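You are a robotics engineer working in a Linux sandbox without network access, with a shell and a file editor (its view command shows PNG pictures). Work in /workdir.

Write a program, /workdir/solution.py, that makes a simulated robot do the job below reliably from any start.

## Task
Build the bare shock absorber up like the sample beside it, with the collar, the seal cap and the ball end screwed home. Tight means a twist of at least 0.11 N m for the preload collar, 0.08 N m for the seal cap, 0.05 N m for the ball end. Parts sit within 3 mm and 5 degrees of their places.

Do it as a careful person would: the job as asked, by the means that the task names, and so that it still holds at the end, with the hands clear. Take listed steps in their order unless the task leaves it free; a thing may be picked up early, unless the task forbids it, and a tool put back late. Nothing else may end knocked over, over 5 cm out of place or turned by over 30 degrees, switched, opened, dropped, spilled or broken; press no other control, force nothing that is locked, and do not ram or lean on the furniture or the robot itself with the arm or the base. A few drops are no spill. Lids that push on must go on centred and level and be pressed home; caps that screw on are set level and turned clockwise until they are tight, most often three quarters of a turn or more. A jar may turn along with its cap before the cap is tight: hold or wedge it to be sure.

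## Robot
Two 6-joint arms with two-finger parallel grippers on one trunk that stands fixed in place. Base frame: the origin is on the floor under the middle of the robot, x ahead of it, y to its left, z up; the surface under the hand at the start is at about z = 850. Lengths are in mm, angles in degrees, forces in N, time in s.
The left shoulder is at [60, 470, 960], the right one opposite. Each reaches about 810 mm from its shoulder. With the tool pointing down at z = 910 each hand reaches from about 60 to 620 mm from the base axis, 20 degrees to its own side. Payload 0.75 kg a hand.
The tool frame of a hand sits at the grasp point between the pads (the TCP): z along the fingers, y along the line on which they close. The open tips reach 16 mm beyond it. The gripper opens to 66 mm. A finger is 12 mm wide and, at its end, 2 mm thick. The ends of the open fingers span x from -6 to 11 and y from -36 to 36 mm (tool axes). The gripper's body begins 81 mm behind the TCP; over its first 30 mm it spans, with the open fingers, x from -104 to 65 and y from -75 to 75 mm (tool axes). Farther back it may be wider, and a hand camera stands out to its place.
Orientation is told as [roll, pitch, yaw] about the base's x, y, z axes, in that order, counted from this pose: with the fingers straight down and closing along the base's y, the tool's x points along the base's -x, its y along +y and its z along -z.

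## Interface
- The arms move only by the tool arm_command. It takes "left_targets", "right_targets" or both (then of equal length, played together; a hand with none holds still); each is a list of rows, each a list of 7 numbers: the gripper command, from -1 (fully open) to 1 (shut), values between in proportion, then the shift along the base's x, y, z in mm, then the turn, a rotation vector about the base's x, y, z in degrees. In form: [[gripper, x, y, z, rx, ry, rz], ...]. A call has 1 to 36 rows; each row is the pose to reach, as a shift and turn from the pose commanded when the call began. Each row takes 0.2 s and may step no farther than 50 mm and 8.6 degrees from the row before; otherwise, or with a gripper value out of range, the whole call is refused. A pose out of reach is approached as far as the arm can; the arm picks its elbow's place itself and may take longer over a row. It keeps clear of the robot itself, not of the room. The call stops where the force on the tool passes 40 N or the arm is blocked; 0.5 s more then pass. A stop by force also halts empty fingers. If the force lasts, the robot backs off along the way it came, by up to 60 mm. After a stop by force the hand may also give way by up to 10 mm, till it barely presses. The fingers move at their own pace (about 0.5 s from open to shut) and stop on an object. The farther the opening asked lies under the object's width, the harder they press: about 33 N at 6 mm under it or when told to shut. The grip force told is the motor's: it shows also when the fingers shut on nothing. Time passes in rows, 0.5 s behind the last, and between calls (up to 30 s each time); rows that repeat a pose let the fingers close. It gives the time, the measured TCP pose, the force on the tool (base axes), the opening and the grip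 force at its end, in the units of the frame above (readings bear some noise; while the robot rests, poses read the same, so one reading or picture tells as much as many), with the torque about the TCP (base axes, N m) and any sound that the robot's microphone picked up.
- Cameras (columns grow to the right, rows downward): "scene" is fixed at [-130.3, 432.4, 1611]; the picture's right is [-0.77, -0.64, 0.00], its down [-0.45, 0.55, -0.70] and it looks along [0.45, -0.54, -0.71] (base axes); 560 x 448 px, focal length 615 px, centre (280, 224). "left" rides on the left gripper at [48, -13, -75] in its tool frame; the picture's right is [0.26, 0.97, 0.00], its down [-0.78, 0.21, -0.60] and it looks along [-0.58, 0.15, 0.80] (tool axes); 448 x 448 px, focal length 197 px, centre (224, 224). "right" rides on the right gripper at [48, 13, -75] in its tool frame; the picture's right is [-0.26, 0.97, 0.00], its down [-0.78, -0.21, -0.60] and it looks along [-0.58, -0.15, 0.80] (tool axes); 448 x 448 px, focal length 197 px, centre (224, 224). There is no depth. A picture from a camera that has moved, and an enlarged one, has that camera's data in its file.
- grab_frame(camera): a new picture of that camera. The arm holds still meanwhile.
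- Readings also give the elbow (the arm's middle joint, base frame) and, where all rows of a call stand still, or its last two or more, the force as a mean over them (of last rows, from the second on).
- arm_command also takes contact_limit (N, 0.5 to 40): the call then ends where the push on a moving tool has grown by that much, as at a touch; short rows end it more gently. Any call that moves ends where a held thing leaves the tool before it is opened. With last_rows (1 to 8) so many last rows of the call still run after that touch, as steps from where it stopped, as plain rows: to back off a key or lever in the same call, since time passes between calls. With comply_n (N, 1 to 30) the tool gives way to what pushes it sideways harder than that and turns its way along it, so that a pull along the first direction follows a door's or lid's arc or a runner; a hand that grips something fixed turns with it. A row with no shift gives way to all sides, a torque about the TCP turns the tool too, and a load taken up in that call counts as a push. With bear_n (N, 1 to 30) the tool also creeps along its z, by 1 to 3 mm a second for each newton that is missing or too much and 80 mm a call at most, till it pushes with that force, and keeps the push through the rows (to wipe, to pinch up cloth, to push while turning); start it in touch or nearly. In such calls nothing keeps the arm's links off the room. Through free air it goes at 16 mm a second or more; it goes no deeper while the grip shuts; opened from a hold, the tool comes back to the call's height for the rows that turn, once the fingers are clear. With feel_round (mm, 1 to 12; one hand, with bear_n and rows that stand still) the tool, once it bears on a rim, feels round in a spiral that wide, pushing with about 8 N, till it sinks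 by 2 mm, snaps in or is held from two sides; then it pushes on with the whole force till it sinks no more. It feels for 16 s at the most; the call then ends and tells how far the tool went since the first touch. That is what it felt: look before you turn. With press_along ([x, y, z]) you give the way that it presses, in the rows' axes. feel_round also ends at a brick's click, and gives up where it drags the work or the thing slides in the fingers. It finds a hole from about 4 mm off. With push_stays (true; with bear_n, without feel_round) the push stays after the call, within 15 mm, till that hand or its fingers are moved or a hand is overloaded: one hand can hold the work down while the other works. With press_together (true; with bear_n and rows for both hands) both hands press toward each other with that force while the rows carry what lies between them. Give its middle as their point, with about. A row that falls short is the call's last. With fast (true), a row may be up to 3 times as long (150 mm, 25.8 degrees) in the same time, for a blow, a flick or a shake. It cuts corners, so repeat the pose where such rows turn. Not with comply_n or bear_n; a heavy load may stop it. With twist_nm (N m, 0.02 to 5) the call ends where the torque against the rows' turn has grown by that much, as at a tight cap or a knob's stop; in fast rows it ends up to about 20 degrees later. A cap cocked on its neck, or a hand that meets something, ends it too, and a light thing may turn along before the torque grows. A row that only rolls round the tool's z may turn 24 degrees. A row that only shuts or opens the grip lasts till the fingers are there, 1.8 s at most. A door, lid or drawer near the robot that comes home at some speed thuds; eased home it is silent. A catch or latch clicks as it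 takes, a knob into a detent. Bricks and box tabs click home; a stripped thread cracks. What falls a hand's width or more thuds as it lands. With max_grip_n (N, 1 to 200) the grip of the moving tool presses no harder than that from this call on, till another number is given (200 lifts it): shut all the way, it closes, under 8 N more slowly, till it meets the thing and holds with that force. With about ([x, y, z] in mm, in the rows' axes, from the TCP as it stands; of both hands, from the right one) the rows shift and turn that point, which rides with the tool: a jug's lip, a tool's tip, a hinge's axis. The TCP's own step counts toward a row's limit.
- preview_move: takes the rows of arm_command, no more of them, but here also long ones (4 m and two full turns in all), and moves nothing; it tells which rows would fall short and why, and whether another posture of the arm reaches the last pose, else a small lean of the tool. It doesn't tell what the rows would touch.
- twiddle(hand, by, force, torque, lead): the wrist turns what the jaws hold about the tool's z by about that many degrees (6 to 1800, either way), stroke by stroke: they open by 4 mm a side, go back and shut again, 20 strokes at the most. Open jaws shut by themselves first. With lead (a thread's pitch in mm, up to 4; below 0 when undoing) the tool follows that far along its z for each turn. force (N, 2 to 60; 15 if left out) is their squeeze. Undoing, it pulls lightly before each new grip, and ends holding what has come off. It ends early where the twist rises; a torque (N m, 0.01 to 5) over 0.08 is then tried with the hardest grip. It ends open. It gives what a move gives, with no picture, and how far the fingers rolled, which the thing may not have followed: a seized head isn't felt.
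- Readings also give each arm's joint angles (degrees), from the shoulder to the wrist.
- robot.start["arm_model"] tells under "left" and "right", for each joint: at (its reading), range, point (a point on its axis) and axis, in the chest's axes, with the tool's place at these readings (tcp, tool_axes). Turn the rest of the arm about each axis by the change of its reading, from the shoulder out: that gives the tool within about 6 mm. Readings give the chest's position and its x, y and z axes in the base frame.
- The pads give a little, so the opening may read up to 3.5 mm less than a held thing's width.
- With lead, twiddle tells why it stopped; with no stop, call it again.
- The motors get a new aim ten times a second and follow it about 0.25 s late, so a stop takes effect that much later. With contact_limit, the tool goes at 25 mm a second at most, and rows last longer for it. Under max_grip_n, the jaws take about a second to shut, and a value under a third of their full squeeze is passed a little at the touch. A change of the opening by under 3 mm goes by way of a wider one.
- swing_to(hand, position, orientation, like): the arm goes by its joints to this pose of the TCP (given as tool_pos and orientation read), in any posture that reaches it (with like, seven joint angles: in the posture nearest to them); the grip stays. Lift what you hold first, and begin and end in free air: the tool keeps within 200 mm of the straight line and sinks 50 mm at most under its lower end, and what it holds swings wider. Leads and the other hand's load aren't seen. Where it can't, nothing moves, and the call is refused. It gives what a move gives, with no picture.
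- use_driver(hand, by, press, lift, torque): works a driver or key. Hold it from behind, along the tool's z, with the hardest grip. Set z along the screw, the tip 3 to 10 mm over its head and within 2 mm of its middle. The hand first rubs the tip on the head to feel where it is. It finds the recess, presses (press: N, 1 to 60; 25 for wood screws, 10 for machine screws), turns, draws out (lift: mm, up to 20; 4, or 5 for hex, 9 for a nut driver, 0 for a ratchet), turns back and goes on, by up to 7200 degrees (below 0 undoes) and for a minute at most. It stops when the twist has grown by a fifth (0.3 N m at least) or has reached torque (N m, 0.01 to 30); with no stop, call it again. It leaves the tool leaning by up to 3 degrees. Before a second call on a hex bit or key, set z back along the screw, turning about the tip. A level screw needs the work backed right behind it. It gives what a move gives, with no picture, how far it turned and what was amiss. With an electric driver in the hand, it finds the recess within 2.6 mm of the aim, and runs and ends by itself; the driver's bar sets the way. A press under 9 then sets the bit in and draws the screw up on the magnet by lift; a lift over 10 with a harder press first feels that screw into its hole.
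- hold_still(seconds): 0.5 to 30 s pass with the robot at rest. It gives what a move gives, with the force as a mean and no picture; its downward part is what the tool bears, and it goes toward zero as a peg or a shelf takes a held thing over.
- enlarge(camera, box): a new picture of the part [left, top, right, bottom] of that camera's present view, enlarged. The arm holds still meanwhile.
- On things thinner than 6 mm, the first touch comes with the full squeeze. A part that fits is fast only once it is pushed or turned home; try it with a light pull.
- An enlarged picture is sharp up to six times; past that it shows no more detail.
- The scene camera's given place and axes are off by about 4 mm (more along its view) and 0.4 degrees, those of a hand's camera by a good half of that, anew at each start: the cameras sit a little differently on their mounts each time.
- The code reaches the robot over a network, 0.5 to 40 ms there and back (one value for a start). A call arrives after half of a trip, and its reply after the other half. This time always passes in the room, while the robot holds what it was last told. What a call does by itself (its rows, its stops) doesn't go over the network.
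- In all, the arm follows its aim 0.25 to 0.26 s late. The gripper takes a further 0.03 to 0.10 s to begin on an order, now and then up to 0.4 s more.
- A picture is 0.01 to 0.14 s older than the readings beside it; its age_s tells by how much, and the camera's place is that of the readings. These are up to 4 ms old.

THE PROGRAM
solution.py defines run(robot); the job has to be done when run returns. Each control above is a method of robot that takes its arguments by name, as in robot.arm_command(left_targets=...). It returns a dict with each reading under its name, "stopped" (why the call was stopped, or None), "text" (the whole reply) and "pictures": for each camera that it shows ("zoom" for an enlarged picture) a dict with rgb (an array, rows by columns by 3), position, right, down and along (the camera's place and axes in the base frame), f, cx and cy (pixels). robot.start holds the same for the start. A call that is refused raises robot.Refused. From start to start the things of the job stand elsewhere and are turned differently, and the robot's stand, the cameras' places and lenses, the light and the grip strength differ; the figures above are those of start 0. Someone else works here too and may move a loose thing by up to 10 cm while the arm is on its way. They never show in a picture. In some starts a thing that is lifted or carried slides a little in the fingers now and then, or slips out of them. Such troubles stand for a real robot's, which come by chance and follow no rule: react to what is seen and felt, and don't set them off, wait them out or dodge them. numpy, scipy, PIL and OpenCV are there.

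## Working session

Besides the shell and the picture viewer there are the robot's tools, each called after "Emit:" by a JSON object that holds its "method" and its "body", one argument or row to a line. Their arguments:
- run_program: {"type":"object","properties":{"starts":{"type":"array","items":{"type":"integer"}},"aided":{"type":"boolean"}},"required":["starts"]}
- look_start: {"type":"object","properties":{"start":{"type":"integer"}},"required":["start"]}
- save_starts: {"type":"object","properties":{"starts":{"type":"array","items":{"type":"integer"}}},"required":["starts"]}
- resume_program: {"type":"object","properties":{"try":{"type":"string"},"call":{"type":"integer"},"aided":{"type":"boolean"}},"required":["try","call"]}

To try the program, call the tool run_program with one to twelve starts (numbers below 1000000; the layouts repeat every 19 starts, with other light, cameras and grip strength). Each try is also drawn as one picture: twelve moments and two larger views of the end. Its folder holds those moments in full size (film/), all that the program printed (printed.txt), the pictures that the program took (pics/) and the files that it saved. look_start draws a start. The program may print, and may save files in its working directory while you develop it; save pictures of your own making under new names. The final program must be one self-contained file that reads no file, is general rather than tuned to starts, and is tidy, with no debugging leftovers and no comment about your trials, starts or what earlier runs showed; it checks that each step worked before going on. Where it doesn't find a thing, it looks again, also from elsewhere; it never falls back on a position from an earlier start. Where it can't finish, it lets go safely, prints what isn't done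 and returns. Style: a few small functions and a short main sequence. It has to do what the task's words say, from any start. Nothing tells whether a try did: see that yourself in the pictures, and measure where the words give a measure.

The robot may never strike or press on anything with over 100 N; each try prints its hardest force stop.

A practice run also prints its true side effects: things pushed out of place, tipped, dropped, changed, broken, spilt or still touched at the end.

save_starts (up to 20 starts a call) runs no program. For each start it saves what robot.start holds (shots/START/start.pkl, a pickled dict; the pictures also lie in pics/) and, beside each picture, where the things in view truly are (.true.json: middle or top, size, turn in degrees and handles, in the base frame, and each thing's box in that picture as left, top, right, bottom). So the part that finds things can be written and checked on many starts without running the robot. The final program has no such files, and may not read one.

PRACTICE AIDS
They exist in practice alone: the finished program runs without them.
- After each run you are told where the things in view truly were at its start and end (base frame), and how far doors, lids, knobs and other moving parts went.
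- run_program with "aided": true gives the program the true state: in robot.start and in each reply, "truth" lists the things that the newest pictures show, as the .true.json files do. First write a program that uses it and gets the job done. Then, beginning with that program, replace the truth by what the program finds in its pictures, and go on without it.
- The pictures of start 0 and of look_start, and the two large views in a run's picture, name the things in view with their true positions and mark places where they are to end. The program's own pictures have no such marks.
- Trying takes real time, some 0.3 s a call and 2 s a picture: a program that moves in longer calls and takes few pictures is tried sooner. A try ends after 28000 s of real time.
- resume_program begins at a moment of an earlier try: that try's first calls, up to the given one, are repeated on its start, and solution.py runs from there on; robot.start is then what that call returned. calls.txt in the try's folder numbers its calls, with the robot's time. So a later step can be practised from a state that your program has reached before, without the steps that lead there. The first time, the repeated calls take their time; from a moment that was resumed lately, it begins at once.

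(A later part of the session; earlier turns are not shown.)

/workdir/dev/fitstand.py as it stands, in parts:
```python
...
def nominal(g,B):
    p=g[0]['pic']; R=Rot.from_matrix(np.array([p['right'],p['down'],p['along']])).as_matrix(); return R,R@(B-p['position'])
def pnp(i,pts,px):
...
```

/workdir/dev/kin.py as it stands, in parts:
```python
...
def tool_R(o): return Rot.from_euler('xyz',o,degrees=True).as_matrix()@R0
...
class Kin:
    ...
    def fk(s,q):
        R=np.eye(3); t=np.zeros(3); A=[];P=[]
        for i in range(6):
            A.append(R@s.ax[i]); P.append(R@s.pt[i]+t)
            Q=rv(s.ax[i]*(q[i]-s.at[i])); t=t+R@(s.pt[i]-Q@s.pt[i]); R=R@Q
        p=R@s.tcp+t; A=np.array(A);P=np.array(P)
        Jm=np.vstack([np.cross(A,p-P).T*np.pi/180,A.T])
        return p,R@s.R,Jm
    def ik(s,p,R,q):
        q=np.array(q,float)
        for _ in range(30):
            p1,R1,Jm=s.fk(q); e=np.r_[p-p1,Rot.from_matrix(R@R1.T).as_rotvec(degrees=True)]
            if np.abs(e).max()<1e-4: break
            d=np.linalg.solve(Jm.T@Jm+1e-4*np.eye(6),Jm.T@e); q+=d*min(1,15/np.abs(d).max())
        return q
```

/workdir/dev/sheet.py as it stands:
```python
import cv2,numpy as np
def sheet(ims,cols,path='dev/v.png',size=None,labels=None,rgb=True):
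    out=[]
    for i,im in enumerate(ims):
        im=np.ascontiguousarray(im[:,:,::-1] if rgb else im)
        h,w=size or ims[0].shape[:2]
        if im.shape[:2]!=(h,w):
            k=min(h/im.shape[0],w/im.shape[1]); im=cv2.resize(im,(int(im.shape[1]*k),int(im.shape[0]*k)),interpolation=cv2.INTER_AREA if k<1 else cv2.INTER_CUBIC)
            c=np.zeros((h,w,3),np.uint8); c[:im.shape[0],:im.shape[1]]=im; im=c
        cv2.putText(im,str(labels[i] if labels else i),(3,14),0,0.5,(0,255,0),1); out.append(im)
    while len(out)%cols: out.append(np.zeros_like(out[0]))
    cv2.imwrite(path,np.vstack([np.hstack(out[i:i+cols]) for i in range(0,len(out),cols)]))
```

Emit:
{"method": "run_program", "body": {
  "starts": [0,17],
  "aided": true
}}

```text
start 0: the program ran to its end; ended at 286 s after 261 calls; force stops 0; side effects: none; picture: runs/006_start0/film.png
truly, at the start (base frame, mm): bump stop middle [318.0, 212.0, 855.0], turned -156.0 degrees; spacer ring middle [440.0, -34.0, 854.0], turned -117.0 degrees; shock spring middle [343.0, -64.0, 882.0], turned 111.0 degrees; spring cup middle [265.0, 91.0, 856.0], turned 45.0 degrees; preload collar middle [334.0, -165.0, 854.0], turned -164.0 degrees; seal cap middle [371.0, 226.0, 856.0], turned -62.0 degrees; ball end middle [236.0, 40.0, 864.0], turned -93.0 degrees; steering wheel middle [516.0, 206.0, 1002.0], turned to 0.0 degrees (shut 0.0, open 35.0); steering trim knob middle [557.0, 218.0, 1043.0], turned to -0.0 degrees (shut -90.0, open 90.0); transmitter power switch middle [557.0, 267.0, 1042.0], slid to 0.0 (shut 0.0, open 8.0); radio transmitter middle [560.0, 232.0, 966.0], turned -90.0 degrees; truing lever middle [576.0, -47.0, 1005.0], turned to -0.0 degrees (shut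 0.0, open 28.0); yellow-ringed spare front wheel middle [510.0, 100.0, 867.0], turned -90.0 degrees; truer switch middle [544.0, 4.0, 890.0], slid to 0.0 (shut 0.0, open 12.0); truer arbor middle [583.0, -70.0, 920.0], turned to -0.0 degrees (shut 0.0, open 360.0); sanding block middle [540.0, -265.0, 865.0], turned 0.0 degrees
truly, at the end (base frame, mm): bump stop middle [318.0, 212.0, 855.0], turned -156.0 degrees; spacer ring middle [440.0, -34.0, 854.0], turned -117.0 degrees; shock spring middle [343.0, -64.0, 882.0], turned 111.0 degrees; spring cup middle [265.0, 91.0, 856.0], turned 45.0 degrees; preload collar middle [334.0, -165.0, 854.0], turned -164.0 degrees; seal cap middle [371.0, 226.0, 856.0], turned -62.0 degrees; ball end middle [236.0, 40.0, 864.0], turned -93.0 degrees; steering wheel middle [516.0, 206.0, 1002.0], turned to 0.0 degrees (shut 0.0, open 35.0); transmitter power switch middle [557.0, 267.0, 1042.0], slid to 0.0 (shut 0.0, open 8.0); throttle trigger middle [560.0, 259.0, 951.0], turned to -0.0 degrees (shut 0.0, open 24.0); radio transmitter middle [560.0, 232.0, 966.0], turned -90.0 degrees; sanding block middle [540.0, -265.0, 865.0], turned 0.0 degrees; yellow-ringed spare front wheel middle [510.0, 100.0, 867.0], turned -90.0 degrees; red charging lead middle [573.0, 435.0, 853.0]; black charging lead middle [576.0, 442.0, 854.0]; charging lead plug middle [515.0, 527.0, 853.0], turned 0.0 degrees
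truly, parts that move: steering wheel turns from 0 (shut) to 35 (open) degrees: 0 at the start, 0 to 0 on the way, 0 at the end; steering trim knob turns from -90 (shut) to 90 (open) degrees: -0 at the start, -0 to -0 on the way, -0 at the end; transmitter power switch slides from 0 (shut) to 8 (open) mm: 0 at the start, 0 to 0 on the way, 0 at the end; truing lever turns from 0 (shut) to 28 (open) degrees: -0 at the start, -0 to -0 on the way, -0 at the end; truer switch slides from 0 (shut) to 12 (open) mm: 0 at the start, 0 to 0 on the way, 0 at the end; truer arbor turns from 0 (shut) to 360 (open) degrees: -0 at the start, -0 to -0 on the way, -0 at the end; throttle trigger turns from 0 (shut) to 24 (open) degrees: -0 at the start, -0 to -0 on the way, -0 at the end

start 17: the program ran to its end; ended at 276 s after 261 calls; force stops 0; side effects: none; picture: runs/006_start17/film.png
truly, at the start (base frame, mm): bump stop middle [301.0, -17.0, 855.0], turned 10.0 degrees; spacer ring middle [319.0, 224.0, 854.0], turned 50.0 degrees; shock spring middle [449.0, -94.0, 882.0], turned 95.0 degrees; spring cup middle [306.0, 326.0, 856.0], turned -15.0 degrees; preload collar middle [397.0, -159.0, 854.0], turned -66.0 degrees; seal cap middle [476.0, 91.0, 856.0], turned -174.0 degrees; ball end middle [296.0, -135.0, 864.0], turned -165.0 degrees; steering wheel middle [566.0, 156.0, 1002.0], turned to 0.0 degrees (shut 0.0, open 35.0); steering trim knob middle [607.0, 168.0, 1043.0], turned to -0.0 degrees (shut -90.0, open 90.0); transmitter power switch middle [607.0, 217.0, 1042.0], slid to 0.0 (shut 0.0, open 8.0); yellow-ringed spare front wheel middle [560.0, 50.0, 867.0], turned -90.0 degrees; truing lever middle [625.0, -97.0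, 1005.0], turned to -0.0 degrees (shut 0.0, open 28.0); radio transmitter middle [610.0, 182.0, 966.0], turned -90.0 degrees; truer switch middle [594.0, -46.0, 890.0], slid to 0.0 (shut 0.0, open 12.0); truer arbor middle [633.0, -120.0, 920.0], turned to -0.0 degrees (shut 0.0, open 360.0); sanding block middle [590.0, -315.0, 865.0], turned 0.0 degrees
truly, at the end (base frame, mm): bump stop middle [301.0, -17.0, 855.0], turned 10.0 degrees; spacer ring middle [319.0, 224.0, 854.0], turned 50.0 degrees; shock spring middle [449.0, -94.0, 882.0], turned 95.0 degrees; spring cup middle [306.0, 326.0, 856.0], turned -15.0 degrees; preload collar middle [397.0, -159.0, 854.0], turned -66.0 degrees; seal cap middle [476.0, 91.0, 856.0], turned -174.0 degrees; ball end middle [296.0, -135.0, 864.0], turned -165.0 degrees; transmitter power switch middle [607.0, 217.0, 1042.0], slid to 0.0 (shut 0.0, open 8.0); steering wheel middle [566.0, 156.0, 1002.0], turned to 0.0 degrees (shut 0.0, open 35.0); charging lead plug middle [565.0, 477.0, 853.0], turned 0.0 degrees; steering trim knob middle [607.0, 168.0, 1043.0], turned to -0.0 degrees (shut -90.0, open 90.0); sanding block middle [590.0, -315.0, 865.0], turned 0.0 degrees; pack C connector middle [556.0, 589.0, 879.0], turned to -0.0 degrees (shut 0.0, open 40.0); battery pack middle [557.0, 603.0, 869.0], turned -90.0 degrees; radio transmitter middle [610.0, 182.0, 966.0], turned -90.0 degrees; red charging lead middle [623.0, 385.0, 853.0]
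truly, parts that move: steering wheel turns from 0 (shut) to 35 (open) degrees: 0 at the start, 0 to 0 on the way, 0 at the end; steering trim knob turns from -90 (shut) to 90 (open) degrees: -0 at the start, -0 to -0 on the way, -0 at the end; transmitter power switch slides from 0 (shut) to 8 (open) mm: 0 at the start, 0 to 0 on the way, 0 at the end; truing lever turns from 0 (shut) to 28 (open) degrees: -0 at the start, -0 to -0 on the way, -0 at the end; truer switch slides from 0 (shut) to 12 (open) mm: 0 at the start, 0 to 0 on the way, 0 at the end; truer arbor turns from 0 (shut) to 360 (open) degrees: -0 at the start, -0 to -0 on the way, -0 at the end; pack C connector turns from 0 (shut) to 40 (open) degrees: -0 at the start, -0 to -0 on the way, -0 at the end; throttle trigger turns from 0 (shut) to 24 (open) degrees: -0 at the start, -0 to -0 on the way, -0 at the end
```

```bash
cd /workdir; python3 -c "
import sys; sys.path.insert(0,'dev')
from sheet import *; import pickle
m,B,L,R=pickle.load(open('runs/006_start0/shots.pkl','rb'))
g=lambda im:(255*(im/255.)**0.6).astype(np.uint8)
sheet([g(s[i]['pic']['rgb']) for s in (L,R) for i in (1,3,5)],3)
print([s[i]['r'][h+'_width'] for s,h in ((L,'left'),(R,'right')) for i in (1,3,5)],[(L[i]['pic']['f'],L[i]['pic']['cx'],L[i]['pic']['cy']) for i in (1,3,5)])
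print(L[0]['pic']['right'],L[0]['r']['left_orientation'])
"
```

```text
[66.1, 43.0, 20.0, 66.1, 43.0, 20.0] [(473.9, 224.0, 284.2), (473.9, 221.6, 284.2), (473.9, 224.0, 284.2)]
[-2.570e-01  9.665e-01  4.000e-04] [-0.1, 0.3, 0.0]
```

View /workdir/dev/v.png

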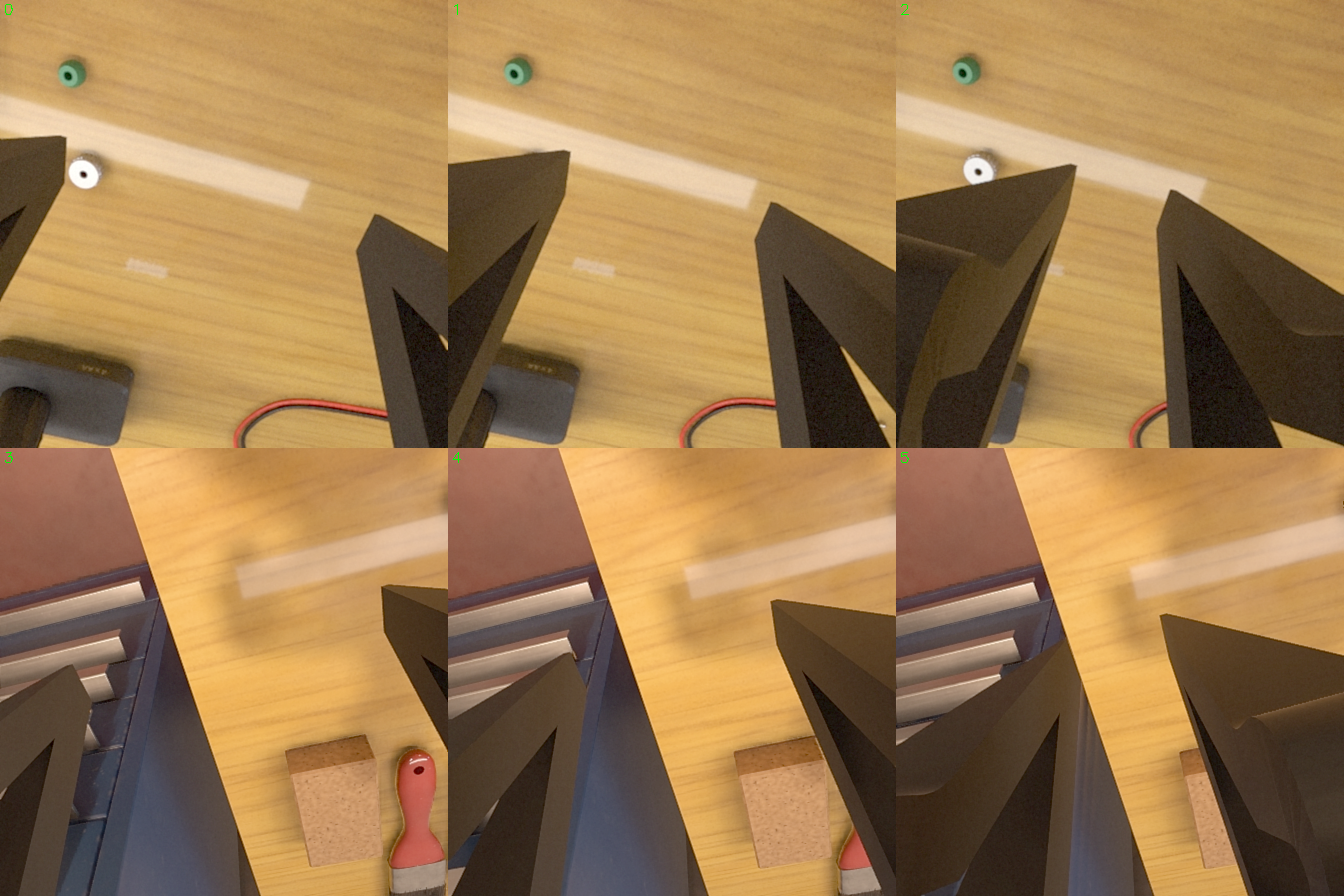

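```bash
cd /workdir; cat > dev/trk.py <<'E'
import numpy as np, cv2
from scipy.spatial.transform import Rotation
from scipy.optimize import least_squares
UP = np.array([0.0, 0.0, 1.0])
def turn(v): return Rotation.from_rotvec(v, degrees=True).as_matrix()
def pose(p=(0, 0, 0), R=np.eye(3)):
    T = np.eye(4); T[:3, :3], T[:3, 3] = R, p
    return T
def twist(x): return pose(x[:3], turn(x[3:]))
def untwist(T): return np.r_[T[:3, 3], Rotation.from_matrix(T[:3, :3]).as_rotvec(degrees=True)]
inv = np.linalg.inv
def apply(T, X): return np.asarray(X, float) @ T[:3, :3].T + T[:3, 3]
def unit(v): return v / np.linalg.norm(v, axis=-1, keepdims=True)
def project(pic, X): return X[..., :2] / np.maximum(X[..., 2:], 1.0) * pic["f"] + [pic["cx"], pic["cy"]]
def line(a, b, n):
    a, b = np.array(a, float), np.array(b, float)
    return np.hstack([a + (b - a) * np.linspace(0.06, 0.94, n)[:, None], np.tile(unit(b - a), (n, 1))])
def circle(r, z, n, x=0.0, y=0.0):
    a = np.arange(n) * 2 * np.pi / n
    return np.c_[x + r * np.cos(a), y + r * np.sin(a), np.full(n, z), -np.sin(a), np.cos(a), np.zeros(n)]
def flanks(r, z0, z1, n, eye, y=0.0, r1=None):
    r1 = r if r1 is None else r1
    d = eye[:2] - [0, y]
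    half = np.arccos(np.clip((r + (r1 - r) * (eye[2] - z0) / (z1 - z0)) / np.linalg.norm(d), -1, 1))
    ways = [np.array([np.cos(a), np.sin(a)]) for a in np.arctan2(d[1], d[0]) + np.array([half, -half])]
    return np.vstack([line([*(r * u + [0, y]), z0], [*(r1 * u + [0, y]), z1], n) for u in ways])
def unhidden(E, eye, solid):
    steps = np.r_[0.7:30:0.7, 30:200:2.0]
    return E[~solid(E[:, None, :3] + unit(eye - E[:, :3])[:, None] * steps[:, None]).any(1)]
def stand_edges(eye):
    E = [line([-27, y, 3], [27, y, 3], 20) for y in (-44.53, 139.54)]
    for s in (-1, 1):
        E.append(line([s * 29.57, -41, 3], [s * 29.57, 136, 3], 60))
        for y in (-38, 133): E += [circle(3.38, 3, 12, s * 23, y), circle(1.19, 4.1, 6, s * 23, y)]
        for y in (0, 95): E += [line([s * 17.5, y - 19, 19.86], [s * 17.5, y + 19, 19.86], 12), line([-15, y + s * 21.5, 19.86], [15, y + s * 21.5, 19.86], 10)]
    E += [flanks(12.39, 20, 31, 4, eye), flanks(12.39, 20, 31, 4, eye, 95), circle(12.39, 31, 30), flanks(10.17, 46, 76.4, 12, eye), circle(10.17, 76.4, 30), circle(9.02, 77.9, 30),
          circle(5.57, 84.9, 20), flanks(2.0, 85, 122, 14, eye), circle(1.22, 132, 10), circle(13.97, 121.8, 36, y=95), circle(13.97, 114.6, 36, y=95), flanks(5.97, 122, 132, 4, eye, 95), circle(14, 41.5, 24, y=95)]
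    def solid(X):
        x, y, z = np.moveaxis(X, -1, 0)
        build = np.hypot(x, y) + 0.15 < np.select([z < 31, z < 76.4, z < 77.9, z < 84.9, z < 132], [12.39, 10.17, 9.02, 5.57, 2.0])
        sample = np.hypot(x, y - 95) + 0.15 < np.select([z < 32, z < 48.6, z < 114.6, z < 121.8, z < 150], [12.39, 14, 12.3, 13.97, 5.97])
        return build | sample | (z < 19.86) & (abs(x) < 17.35) & (abs(abs(y - 47.5) - 47.5) < 21.35)
    return unhidden(np.vstack(E), eye, solid)
def smooth(pic):
    if "smooth" not in pic: pic["smooth"] = cv2.GaussianBlur(pic["rgb"].astype(np.float32), (0, 0), 0.8)
    return pic["smooth"]
def in_picture(pic, T, E):
    uv = project(pic, apply(T, E[:, :3])); t = unit(project(pic, apply(T, E[:, :3] + 0.1 * E[:, 3:])) - uv + 1e-9)
    ok = ((uv > 3) & (uv < np.array(pic["rgb"].shape[1::-1]) - 3)).all(1)
    return E[ok, :3], uv[ok], t[ok][:, ::-1] * [-1, 1]
def nearest_edges(pic, uv, n, width):
    s = np.arange(-width - 1, width + 1.01, 0.5)
    P = uv[:, None] + s[:, None] * n[:, None] - 0.5
    rows = [(P + k * n[:, None, ::-1] * [-1, 1]).astype(np.float32) for k in (-1.5, 0, 1.5)]
    profile = np.mean([cv2.remap(smooth(pic), Q, None, cv2.INTER_CUBIC, borderMode=cv2.BORDER_REPLICATE) for Q in rows], 0)
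    g = np.linalg.norm(profile[:, 2:] - profile[:, :-2], axis=2)
    a, b, c, s = g[:, :-2], g[:, 1:-1], g[:, 2:], s[2:-2]
    score = np.sqrt(b) * (b >= a) * (b >= c) * np.exp(-(s / width) ** 2)
    k = np.arange(len(uv)), score.argmax(1)
    return s[k[1]] + 0.25 * (a - c)[k] / np.minimum((a - 2 * b + c)[k], -1e-6), b[k] * (score[k] > 0)
def slide_search(pic, edges, T, reach):
    X, uv, n = in_picture(pic, T, edges(inv(T)[:3, 3]))
    depth = np.median(apply(T, X)[:, 2]); reach = reach * pic["f"] / depth; step = max(1.0, reach / 25)
    img = cv2.GaussianBlur(smooth(pic), (0, 0), 0.6 * step); gx, gy = cv2.Sobel(img, -1, 1, 0), cv2.Sobel(img, -1, 0, 1)
    energy = np.linalg.norm(np.dstack([gx, gy]), axis=2) + 25 / step ** .5
    shifts = np.mgrid[-reach:reach:step, -reach:reach:step].reshape(2, -1).T
    bins = np.round(np.arctan2(n[:, 1], n[:, 0]) / np.pi * 12).astype(int) % 12; score = 0
    for b in np.unique(bins):
        c, s = np.cos(b * np.pi / 12), np.sin(b * np.pi / 12)
        fit = np.pad((np.linalg.norm(c * gx + s * gy, axis=2) / energy) ** 3, 1)
        q = np.clip((uv[bins == b][:, None] + shifts + 1).astype(int), 0, np.array(fit.shape[::-1]) - 1)
        score = score + fit[q[..., 1], q[..., 0]].sum(0)
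    d = shifts[score.argmax()] / pic["f"] * depth
    return pose([*d, 0]) @ T
def fit_edges(pics, edges, T, sigma=(20, 20, 20, 5, 5, 5), widths=(3, 2, 1.5, 1, .7, .5, .4, .3)):
    T0, prior = T, np.diag(1 / np.array(sigma, float) ** 2)
    for w in widths:
        E = edges(inv(T)[:3, 3]); A, r, scale, total = [], [], [], 0
        for pic in pics:
            X, uv, n = in_picture(pic, T, E)
            if len(X) < 3: continue
            C = apply(T, X); width = max(1.5, w * pic["f"] / np.median(C[:, 2]))
            off, strength = nearest_edges(pic, uv, n, width); ok = strength > 3; total += len(X)
            g = (np.c_[n, -(n * C[:, :2]).sum(1) / C[:, 2]] * pic["f"] / C[:, 2:]) @ T[:3, :3]
            A.append(np.c_[g, np.cross(X, g) * np.pi / 180][ok]); r.append(off[ok]); scale.append(np.full(ok.sum(), 0.3 * width))
        if not A: return T0, 0.0, np.zeros((6, 6))
        A, r, scale = np.vstack(A), np.concatenate(r), np.concatenate(scale); x = np.zeros(6); back = untwist(inv(T) @ T0)
        for _ in range(6):
            W = 1 / (1 + ((r - A @ x) / scale) ** 2) ** 2 / (2 * scale) ** 2
            H = A.T @ (A * W[:, None]); x = np.linalg.solve(H + prior, A.T @ (W * r) + prior @ back)
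        T = T @ twist(x)
    return T, float((abs(r - A @ x) < np.maximum(0.6, scale)).sum() / total), H
def camera_pose(pic): return pose(pic["position"], Rotation.from_matrix(np.c_[pic["right"], pic["down"], pic["along"]]).as_matrix())
def draw(pic, T, edges, col=(0,255,0), im=None):
    im = pic['rgb'].copy() if im is None else im
    for u, v in in_picture(pic, T, edges(inv(T)[:3, 3]))[1]: im[int(v), int(u)] = col; im[int(v)+1, int(u)] = col
    return im
E
cat > dev/an2.py <<'E'
import sys; sys.path.insert(0,'dev')
from trk import *; from sheet import *; import pickle,time
np.set_printoptions(precision=2,suppress=True,linewidth=160)
out={}; ims=[]; lab=[]
for st in (0,17):
    m,B,L,R=pickle.load(open(f'runs/006_start{st}/shots.pkl','rb'))
    for h,S in (('left',L),('right',R)):
        res=[]; t=time.time()
        for s in S:
            if s['tag'] not in('kin','back'): continue
            pic=s['pic']; C=camera_pose(pic); T=inv(C)@pose(B)
            T=slide_search(pic,stand_edges,T,45); T,q,H=fit_edges([pic],stand_edges,T,widths=(5,4,3,3,2,2,1.5,1,.7,.5,.4,.3))
            res.append((s['tag'],s['r'],C,T,q,H))
            if q<.55: ims.append(draw(pic,T,stand_edges)); lab.append(f'{st}{h}{len(res)} {q:.2f}')
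        print(st,h,np.array([r[4] for r in res]),time.time()-t); out[st,h]=(m[h],B,res)
pickle.dump(out,open('dev/kin_data.pkl','wb')); print(len(ims))
if ims: sheet(ims[::max(1,len(ims)//8)][:8],4,labels=lab[::max(1,len(ims)//8)])
E
python3 dev/an2.py
```

```text
numpy/_core/fromnumeric.py:3860: RuntimeWarning: Mean of empty slice.
  return _methods._mean(a, axis=axis, dtype=dtype,
numpy/_core/_methods.py:144: RuntimeWarning: invalid value encountered in scalar divide
  ret = ret.dtype.type(ret / rcount)
Traceback (most recent call last):
  File "/workdir/dev/an2.py", line 12, in <module>
    T=slide_search(pic,stand_edges,T,45); T,q,H=fit_edges([pic],stand_edges,T,widths=(5,4,3,3,2,2,1.5,1,.7,.5,.4,.3))
  File "/workdir/dev/trk.py", line 66, in slide_search
    shifts = np.mgrid[-reach:reach:step, -reach:reach:step].reshape(2, -1).T
             ~~~~~~~~^^^^^^^^^^^^^^^^^^^^^^^^^^^^^^^^^^^^^^
ValueError: cannot convert float NaN to integer
```

```bash
cd /workdir; python3 -c "
import sys; sys.path.insert(0,'dev')
from trk import *; from sheet import *; import pickle
m,B,L,R=pickle.load(open('runs/006_start0/shots.pkl','rb'))
S=[s for s in L if s['tag'] in('kin','back')]
for i,s in enumerate(S):
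    T=inv(camera_pose(s['pic']))@pose(B); print(i,len(in_picture(s['pic'],T,stand_edges(inv(T)[:3,3]))[0]),end='; ')
sheet([draw(s['pic'],inv(camera_pose(s['pic']))@pose(B),stand_edges) for s in S[:8]],4,size=(330,330))
"
```

```text
0 486; 1 503; 2 494; 3 506; 4 506; 5 513; 6 504; 7 475; 8 498; 9 491; 10 487; 11 491; 12 479; 13 459; 14 514; 15 494; 16 475; 17 481; 18 217; 19 485; 20 69; 21 45; 22 74; 23 67; 24 239; 25 273; 26 232; 27 270; 28 266; 29 267; 30 0; 31 194; 
```

View /workdir/dev/v.png

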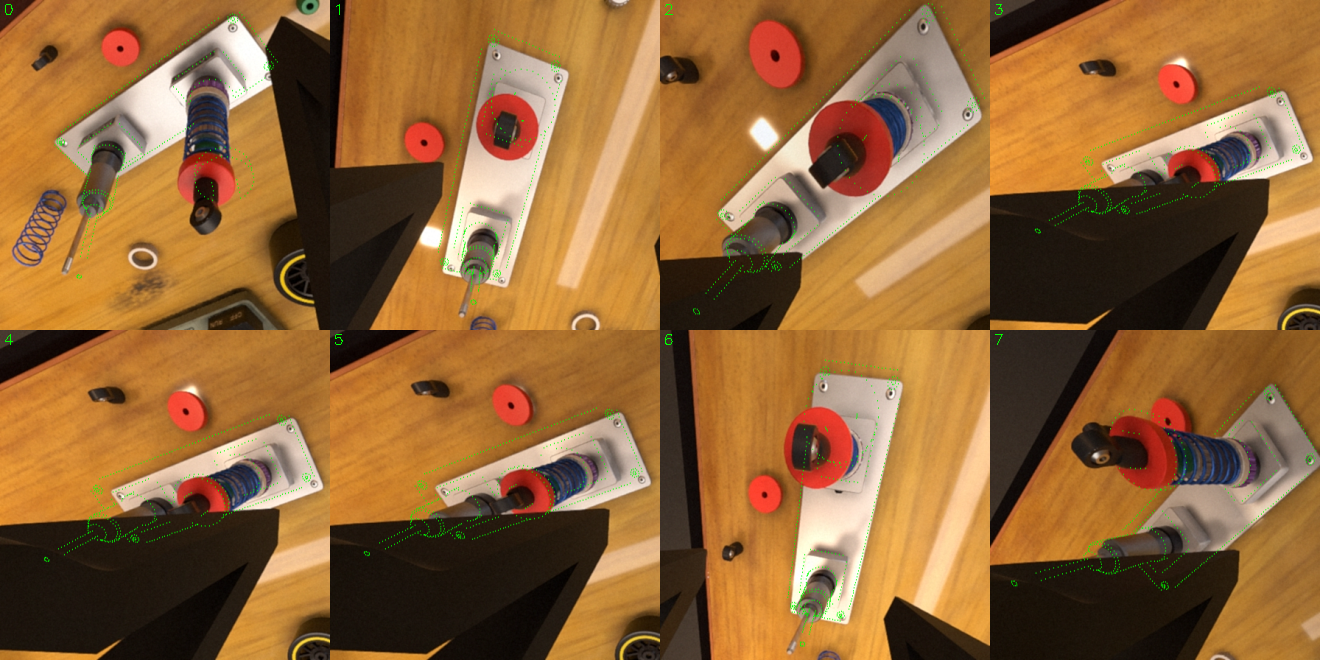

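```bash
cd /workdir; sed -i "s|            T=slide_search|            if len(in_picture(pic,T,stand_edges(inv(T)[:3,3]))[0])<200: continue\n            T=slide_search|" dev/an2.py; python3 dev/an2.py; python3 -c "
import pickle
m,B,L,R=pickle.load(open('runs/006_start0/shots.pkl','rb'))
S=[s for s in L if s['tag'] in('kin','back')]
for s in S[16:21]: print(s['r']['left_tool_pos'],s['r']['left_joint angles'],[k for k in s['r'] if 'short' in k or 'fell' in k])
"; cat runs/006_start0/printed.txt | head
```

```text
0 left [0.39 0.4  0.34 0.36 0.32 0.34 0.38 0.28 0.38 0.43 0.47 0.4  0.4  0.44 0.52 0.42 0.36 0.33 0.55 0.41 0.34 0.48 0.41 0.39 0.34 0.38] 6.073165416717529
0 right [0.8  0.8  0.89 0.89 0.85 0.88 0.85 0.86 0.87 0.76 0.78 0.74 0.87 0.73 0.76 0.84 0.83 0.83 0.83 0.81 0.75 0.85 0.87 0.88 0.8  0.89 0.79 0.88 0.89 0.88 0.85
 0.79] 7.338959455490112
17 left [0.42 0.49 0.3  0.31 0.3  0.33 0.45 0.31 0.41 0.93 0.46 0.63 0.33 0.35 0.86 0.43 0.88 0.89 0.44 0.5  0.3  0.85 0.36 0.48 0.33 0.43 0.63 0.83 0.83 0.84 0.71
 0.42] 8.580515623092651
17 right [0.67 0.68 0.71 0.76 0.74 0.71 0.68 0.73 0.7  0.77 0.76 0.76 0.73 0.65 0.71 0.62 0.74 0.68 0.64 0.76 0.74 0.68 0.66 0.68 0.64 0.66 0.68 0.4  0.42 0.42 0.43
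 0.75] 7.271204233169556
50
[301.5, 64.7, 1039.4] [65.5, 24.9, 0.0, 60.2, -15.0, 97.7, -172.9] []
[300.7, 59.5, 1033.3] [66.0, 26.2, 0.0, 59.4, -15.5, 97.6, -172.1] []
[297.0, 66.4, 1065.1] [66.0, 24.7, 0.0, 55.8, -15.5, 102.1, -175.1] []
[299.3, 63.6, 1033.4] [65.9, 24.4, 0.0, 62.3, -15.4, 95.7, -174.2] []
[314.1, -0.3, 1029.9] [55.4, 27.3, 0.0, 59.4, 17.1, 81.2, -9.0] []
```

View /workdir/dev/v.png

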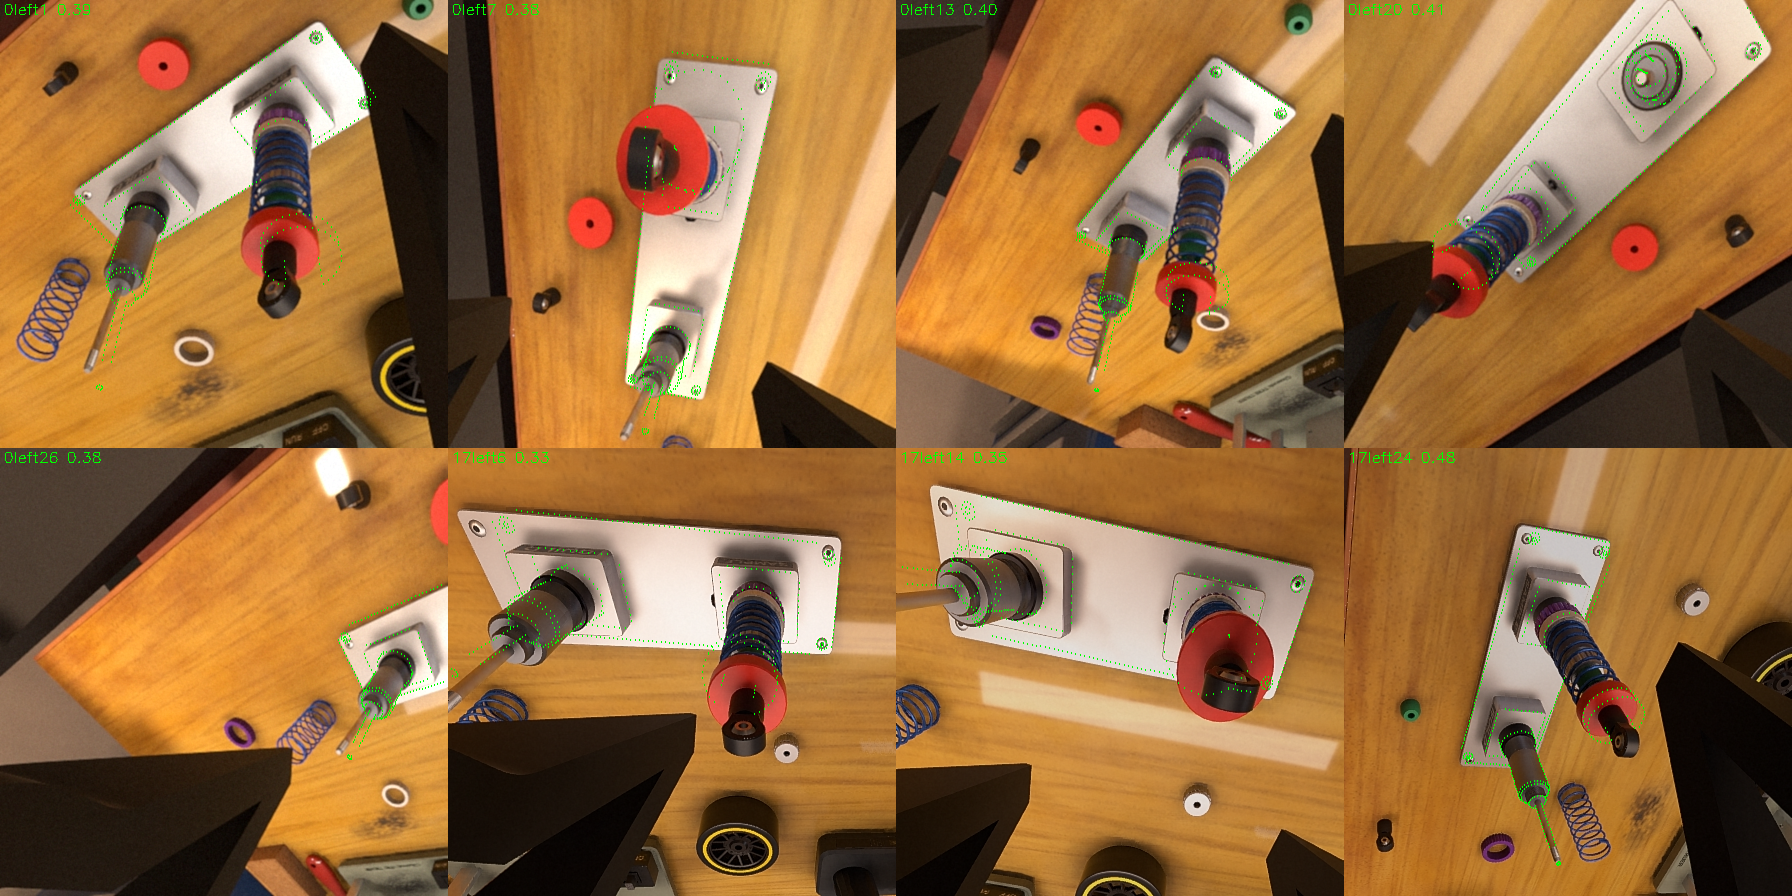

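```bash
cd /workdir; python3 - <<'E'
s=open('dev/trk.py').read()
a=s.index('def slide_search'); b=s.index('def fit_edges')
s=s[:a]+'''def edge_distances(pic):
    if "distances" not in pic:
        gx, gy = cv2.Sobel(smooth(pic), -1, 1, 0), cv2.Sobel(smooth(pic), -1, 0, 1)
        edge = cv2.Canny(gx.astype(np.int16), gy.astype(np.int16), 35, 70, L2gradient=True) > 0
        angle = 0.5 * np.arctan2(2 * (gx * gy).sum(2), (gx * gx - gy * gy).sum(2))
        maps = [cv2.distanceTransform(np.uint8(~edge | (abs(np.sin(angle - k * np.pi / 12)) > 0.3)), cv2.DIST_L2, 3) for k in range(12)]
        pic["distances"] = np.pad(maps, ((0, 0), (1, 1), (1, 1)), constant_values=99)
    return pic["distances"]
def search_pose(pic, edges, T, across, depth, tilt, rounds=14):
    X, uv, n = (a[:: max(1, len(a) // 160)] for a in in_picture(pic, T, edges(inv(T)[:3, 3])))
    if len(X) < 10: return T
    bins = np.round(np.arctan2(n[:, 1], n[:, 0]) / np.pi * 12).astype(int) % 12
    maps, rng, middle = edge_distances(pic), np.random.default_rng(0), apply(T, X.mean(0))
    offsets, ray = (apply(T, X) - middle).astype(np.float32), unit(middle)
    sigma = np.array([across, across, depth, tilt, tilt, tilt]); x = rng.normal(size=(12000, 6)) * sigma
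    for k in range(rounds):
        R = Rotation.from_rotvec(x[:, 3:], degrees=True).as_matrix().astype(np.float32)
        shift = x[:, :3] * [1, 1, 0] + x[:, 2:3] * ray
        q = project(pic, offsets @ R.transpose(0, 2, 1) + (middle + shift)[:, None].astype(np.float32))
        q = np.clip(q.astype(int) + 1, 0, np.array(maps.shape[:0:-1]) - 1)
        cut = max(2.0, 0.3 * across * 0.82 ** k * pic["f"] / middle[2])
        cost = np.minimum(maps[bins, q[..., 1], q[..., 0]] / cut, 1).mean(1) + 0.003 * ((x / sigma) ** 2).sum(1)
        best = np.argsort(cost)[:60]; found = pose(middle + shift[best[0]], R[best[0]]) @ pose(-middle) @ T
        pick = lambda: x[rng.choice(best, 1500)]
        x = np.vstack([x[best], pick() + 0.4 * (pick() - pick()) + rng.normal(size=(1500, 6)) * sigma * [.1, .1, .2, .2, .2, .2] * 0.82 ** k])
    return found
'''+s[b:]
s=s.replace("widths=(3, 2, 1.5, 1, .7, .5, .4, .3)","widths=(2, 1.5, 1, .7, .5, .4, .3)")
open('dev/trk.py','w').write(s)
s=open('dev/an2.py').read()
s=s.replace("T=slide_search(pic,stand_edges,T,45); T,q,H=fit_edges([pic],stand_edges,T,widths=(5,4,3,3,2,2,1.5,1,.7,.5,.4,.3))","T=search_pose(pic,stand_edges,T,18,10,3); T,q,H=fit_edges([pic],stand_edges,T)")
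open('dev/an2.py','w').write(s)
E
python3 dev/an2.py
```

```text
0 left [0.79 0.79 0.64 0.41 0.41 0.45 0.77 0.49 0.8  0.79 0.81 0.82 0.64 0.8  0.75 0.84 0.86 0.79 0.78 0.85 0.84 0.85 0.83 0.89 0.86 0.85] 12.39516544342041
0 right [0.8  0.79 0.89 0.89 0.86 0.88 0.85 0.87 0.87 0.76 0.78 0.74 0.87 0.73 0.76 0.84 0.84 0.82 0.82 0.81 0.74 0.85 0.87 0.87 0.81 0.89 0.8  0.88 0.89 0.88 0.84
 0.79] 18.14813232421875
17 left [0.88 0.9  0.81 0.94 0.93 0.93 0.84 0.79 0.93 0.93 0.94 0.94 0.77 0.95 0.86 0.9  0.87 0.89 0.91 0.77 0.51 0.84 0.85 0.85 0.85 0.87 0.81 0.83 0.83 0.84 0.89
 0.84] 16.584887742996216
17 right [0.67 0.68 0.71 0.75 0.74 0.71 0.69 0.71 0.69 0.77 0.75 0.76 0.73 0.66 0.71 0.62 0.74 0.67 0.64 0.77 0.74 0.68 0.66 0.68 0.65 0.66 0.67 0.62 0.69 0.65 0.61
 0.75] 16.44068741798401
5
```

```bash
cd /workdir; cat > dev/an3.py <<'E'
import sys; sys.path.insert(0,'dev')
from trk import *; from kin import Kin,tool_R,J; import pickle
np.set_printoptions(precision=2,suppress=True,linewidth=170)
D=pickle.load(open('dev/kin_data.pkl','rb'))
def grav(K,q):
    # torque of unit masses at forearm middle, wrist, hand
    R=np.eye(3); t=np.zeros(3); A=[];P=[]
    for i in range(6):
        A.append(R@K.ax[i]); P.append(R@K.pt[i]+t); Q=turn(K.ax[i]*(q[i]-K.at[i])); t=t+R@(K.pt[i]-Q@K.pt[i]); R=R@Q
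    tcp=R@K.tcp+t; hand=P[4]+(tcp-P[4])*.5
    ms=[(1,(P[1]+P[2])/2,.8),(2,P[2]*.6+P[4]*.4,.8),(3,P[4],.3),(5,hand,.9)]
    return np.array([sum(np.cross(c-P[j],[0,0,-m*9.81e-3])@A[j] for k,c,m in ms if k>=j) for j in range(6)])
for (st,h),(m,B,res) in D.items():
    K=Kin(m); res=[r for r in res if r[4]>.6]
    M=[inv(pose(r[1][h+'_tool_pos'],tool_R(r[1][h+'_orientation'])))@r[2] for r in res]
    M0=pose(np.mean([x[:3,3] for x in M],0),Rotation.from_matrix([x[:3,:3] for x in M]).mean().as_matrix())
    qs=[];fe=[]
    for r in res:
        Tt=r[2]@inv(M0); q0=np.array(r[1][h+'_joint angles'])[J]; qs.append(K.ik(Tt[:3,3],Tt[:3,:3],q0)); fe.append(K.fk(q0)[0]-Tt[:3,3])
    G=np.array([grav(K,q) for q in qs])
    print(st,h,'mount',M0[:3,3].round(2),Rotation.from_matrix(M0[:3,:3]).as_rotvec(degrees=True).round(3),'fk err',np.abs(fe).max(),'grav range',G.min(0)[1:5],G.max(0)[1:5])
    def err(x,mode):
        out=[]
        for q,g,r in zip(qs,G,res):
            p,R,_=K.fk(q+x[:6]+(x[16:22]*g if mode else 0)); Cm=pose(p,R)@twist(x[6:12])@M0
            out.append(untwist(inv(pose(B+x[12:15],turn([0,0,x[15]]))@pose([0,40,50]))@Cm@r[3]@pose([0,40,50])))
        return np.array(out)
    for mode in (0,1):
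        sg=np.r_[[3]*6,[2.5]*3,[.3]*3,20,20,1,5,[1]*6]
        s=least_squares(lambda x:np.r_[(err(x,mode)/[.5,.5,.5,.15,.15,.15]).ravel(),x/sg],np.zeros(22),loss='soft_l1'); x=s.x; e=err(x,mode)
        print('  dq',x[:6],'mnt',x[6:12],'stand',x[12:16],'flex',x[17:21] if mode else '','\n     rms',e.std(0))
    i=[k for k,r in enumerate(res) if r[0]=='back']
    print('   back',np.array([e[k]-e[k+1] for k in i[:-1] if k+1 in i]).round(2)[:4].tolist())
    D[st,h]=(x,M0)
pickle.dump(D,open('dev/cal.pkl','wb'))
E
python3 dev/an3.py
```

```text
0 left mount [ 47.49 -12.51 -74.23] [-31.18 -23.95  72.39] fk err 0.8846953358182645 grav range [ 4.07  4.21 -0.32 -0.16] [10.06  4.76  0.23  0.29]
  dq [-2.12 -0.28 -0.09  4.26  1.01 -1.19] mnt [-0.01  1.14 -0.91  0.13 -0.01  0.01] stand [-7.65 -8.33  1.88  0.88] flex  
     rms [0.17 0.23 0.32 0.05 0.06 0.06]
  dq [-2.12 -0.22  0.06  4.25  1.02 -1.2 ] mnt [ 0.01  1.18  0.07  0.15 -0.03  0.01] stand [-7.56 -8.46  0.93  0.88] flex [-0.   -0.04  0.17  0.29] 
     rms [0.18 0.22 0.32 0.05 0.07 0.06]
   back [[-0.37, 0.08, -0.07, 0.03, 0.04, 0.01], [0.07, -0.07, 0.03, -0.01, -0.01, 0.08], [-0.17, 0.25, -0.0, -0.02, 0.02, 0.02]]
0 right mount [ 47.9   12.97 -74.72] [-25.72 -33.38 100.74] fk err 0.7120599130804521 grav range [ 1.3   4.2  -0.21 -0.08] [9.87 4.69 0.14 0.24]
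  dq [-0.48  0.07 -0.04  0.53  0.04 -1.17] mnt [ 0.46 -0.54  1.13  0.13 -0.25 -0.01] stand [-8.38 -9.84  1.09 -0.3 ] flex  
     rms [0.21 0.49 0.29 0.03 0.04 0.04]
  dq [-0.49  0.13  0.27  0.56  0.07 -1.18] mnt [ 0.42 -0.54  1.7   0.16 -0.24 -0.01] stand [-8.36 -9.68  0.62 -0.3 ] flex [-0.   -0.08  0.13  0.26] 
     rms [0.21 0.48 0.27 0.04 0.04 0.04]
   back [[-0.05, 0.27, 0.27, 0.05, -0.01, 0.02], [0.24, -0.4, -0.31, -0.03, 0.02, -0.03], [0.0, 0.07, -0.29, -0.02, 0.06, -0.03], [-0.3, 0.17, -0.03, 0.01, -0.01, 0.03]]
17 left mount [ 47.48 -12.02 -74.19] [-31.18 -24.03  72.41] fk err 0.7699092412593274 grav range [ 1.18  4.28 -0.18 -0.12] [9.58 4.65 0.16 0.21]
  dq [ 0.8  -0.01  0.59 -3.85  0.32 -0.59] mnt [-0.9   0.9  -0.09 -0.23  0.19  0.01] stand [0.32 4.8  0.17 0.36] flex  
     rms [0.35 0.49 0.44 0.05 0.07 0.04]
  dq [ 0.8   0.27  1.19 -3.85  0.33 -0.59] mnt [-0.75  0.83 -0.65 -0.25  0.16  0.01] stand [0.58 4.37 0.36 0.36] flex [-0.02 -0.16 -0.12 -0.03] 
     rms [0.31 0.53 0.41 0.05 0.06 0.04]
   back [[-0.07, 0.11, 0.17, -0.03, 0.01, 0.01], [-0.08, -0.39, 0.12, -0.01, -0.02, -0.0], [-0.11, -0.13, -0.23, -0.02, 0.01, -0.0], [-0.2, -0.13, 0.03, -0.0, 0.04, 0.0]]
17 right mount [ 48.14  12.63 -74.71] [-25.61 -33.37 100.77] fk err 0.9904257997381762 grav range [ 1.51  4.27 -0.26 -0.08] [9.32 4.72 0.21 0.25]
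  dq [-0.28 -0.33  0.13  0.44  1.5  -2.88] mnt [-1.3  -0.27 -2.47 -0.28 -0.23 -0.02] stand [-4.75 -3.24  1.34 -0.39] flex  
     rms [0.32 0.84 0.54 0.09 0.11 0.07]
  dq [-0.31 -0.26  0.12  0.48  1.58 -2.93] mnt [-1.17 -0.18 -1.17 -0.26 -0.24 -0.02] stand [-4.81 -3.21  0.29 -0.36] flex [-0.01 -0.01  0.43 -0.09] 
     rms [0.36 0.73 0.54 0.08 0.11 0.07]
   back [[0.13, 0.37, -0.34, -0.01, -0.03, -0.04], [-0.04, -0.04, -0.15, 0.0, 0.02, 0.0], [0.03, -0.1, 0.25, -0.01, -0.06, 0.0], [-0.22, 0.44, -0.12, -0.03, 0.13, -0.03]]
```

```bash
cd /workdir; cat > dev/fitgen.py <<'E'
from trk import *
def joint_fit(views,model,P,free,sigma,widths,psig=3.):
    """views: list of dict(pics,T,arg); model(P,eye,arg)->(E, visible mask). refines P and poses"""
    T0=[v['T'].copy() for v in views]; P0=dict(P)
    for it,w in enumerate(widths):
        rows=[];rs=[];sc=[]; n=len(free)+6*len(views)
        for k,v in enumerate(views):
            T=v['T']; eye=inv(T)[:3,3]
            for pic,arg in zip(v['pics'],v['args']):
                E,vis=model(P,eye,arg); uv=project(pic,apply(T,E[:,:3])); vis=vis&((uv>4)&(uv<444)).all(1)
                X,uv,nn=in_picture(pic,T,E[vis]); C=apply(T,X); width=max(1.5,w*pic['f']/np.median(C[:,2]))
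                off,stg=nearest_edges(pic,uv,nn,width); ok=stg>3
                g=(np.c_[nn,-(nn*C[:,:2]).sum(1)/C[:,2]]*pic['f']/C[:,2:])@T[:3,:3]; A=np.zeros((len(X),n))
                A[:,len(free)+6*k:len(free)+6*k+6]=np.c_[g,np.cross(X,g)*np.pi/180]
                for j,key in enumerate(free): A[:,j]=((model({**P,key:P[key]+.01},eye,arg)[0][vis,:3]-X)*g).sum(1)/.01
                rows.append(A[ok]);rs.append(off[ok]);sc.append(np.full(ok.sum(),.3*width))
        A=np.vstack(rows);r=np.concatenate(rs);sc=np.concatenate(sc); x=np.zeros(n)
        pr=1/np.r_[[psig]*len(free),np.tile(sigma,len(views))]**2; back=np.r_[[P0[k]-P[k] for k in free],np.concatenate([untwist(inv(v['T'])@t) for v,t in zip(views,T0)])]
        for _ in range(8):
            W=1/(1+((r-A@x)/sc)**2)**2/(2*sc)**2; x=np.linalg.solve(A.T@(A*W[:,None])+np.diag(pr),A.T@(W*r)+pr*back)
        for j,key in enumerate(free): P[key]+=x[j]
        for k,v in enumerate(views): v['T']=v['T']@twist(x[len(free)+6*k:len(free)+6*k+6])
    print('median res',np.median(abs(r-A@x)).round(2),{k:round(float(v),2) for k,v in P.items()})
    return [untwist(inv(t)@v['T']) for v,t in zip(views,T0)]
E
cat > dev/fitfing.py <<'E'
import sys; sys.path.insert(0,'dev')
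from fitgen import *; from sheet import *; import pickle
np.set_printoptions(precision=2,suppress=True,linewidth=170)
cal=pickle.load(open('dev/cal.pkl','rb')); views=[]
for st in (0,17):
    m,B,L,R=pickle.load(open(f'runs/006_start{st}/shots.pkl','rb'))
    for h,S in (('left',L),('right',R)):
        x,M0=cal[st,h]; views.append(dict(T=inv(twist(x[6:12])@M0),pics=[S[i]['pic'] for i in (1,3,5)],args=[S[i]['r'][h+'_width'] for i in (1,3,5)]))
v=views[0]; Ti=inv(v['T'])
def onplane(k,u,vv,y):
    p=v['pics'][k]; d=Ti[:3,:3]@[(u-p['cx'])/p['f'],(vv-p['cy'])/p['f'],1]; return Ti[:3,3]+d*(y-Ti[1,3])/d[1]
print(onplane(0,66,138,-33),onplane(0,65,180,-33),onplane(0,1,293,-33),onplane(0,374,215,33),onplane(0,357,251,33),onplane(0,390,447,33))
def model(P,eye,w):
    E=[];vis=[]
    for s in (1,-1):
        y=s*(w/2+P['y0']); a=[P['xa'],y,P['zt']]; b=[P['xb'],y,P['zt']]; ao=[P['xa'],y+s*P['t'],P['zt']]
        E+=[line(a,b,10),line(b,[P['xb2'],y+s*P['y2'],-14],20),line(ao,[P['xa2'],y+s*P['t2'],-4],16)]
    E=np.vstack(E); return E,np.ones(len(E),bool)
P=dict(xa=5.,xb=-5.,zt=16.,y0=0.,t=1.5,xb2=-12.,y2=0.,xa2=12.,t2=9.)
a=onplane(0,374,215,33);b=onplane(0,357,251,33);c=onplane(0,390,447,33); P.update(xa=a[0],xb=b[0],zt=(a[2]+b[2])/2,xb2=b[0]+(c[0]-b[0])*(-14-b[2])/(c[2]-b[2]))
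print(np.array(joint_fit(views,model,P,list(P),[.5,.5,1,.03,.03,.03],[4,3,3,3,2,2,2,2,1.5,1.5,1,1,.7,.5,.4,.3],10)))
sheet([draw(p,v['T'],lambda e:model(P,e,w)[0]) for v in views[::3] for p,w in zip(v['pics'],v['args'])],3,size=(360,360))
E
python3 dev/fitfing.py
```

```text
[  8.1  -33.    17.67] [ -1.79 -33.    19.25] [ -4.47 -33.   -16.44] [ 8.02 33.   17.84] [-1.18 33.   17.2 ] [-11.7   33.   -27.11]
median res 0.2 {'xa': 8.15, 'xb': -1.59, 'zt': 18.13, 'y0': -0.05, 't': 2.06, 'xb2': -13.53, 'y2': 3.33, 'xa2': 12.65, 't2': 11.6}
[[-0.16  0.23 -0.03  0.02 -0.   -0.03]
 [ 0.09  0.32  0.08  0.01  0.   -0.02]
 [-0.39  0.6  -0.84 -0.02  0.    0.02]
 [ 0.45 -1.06  0.82 -0.01  0.    0.01]]
```

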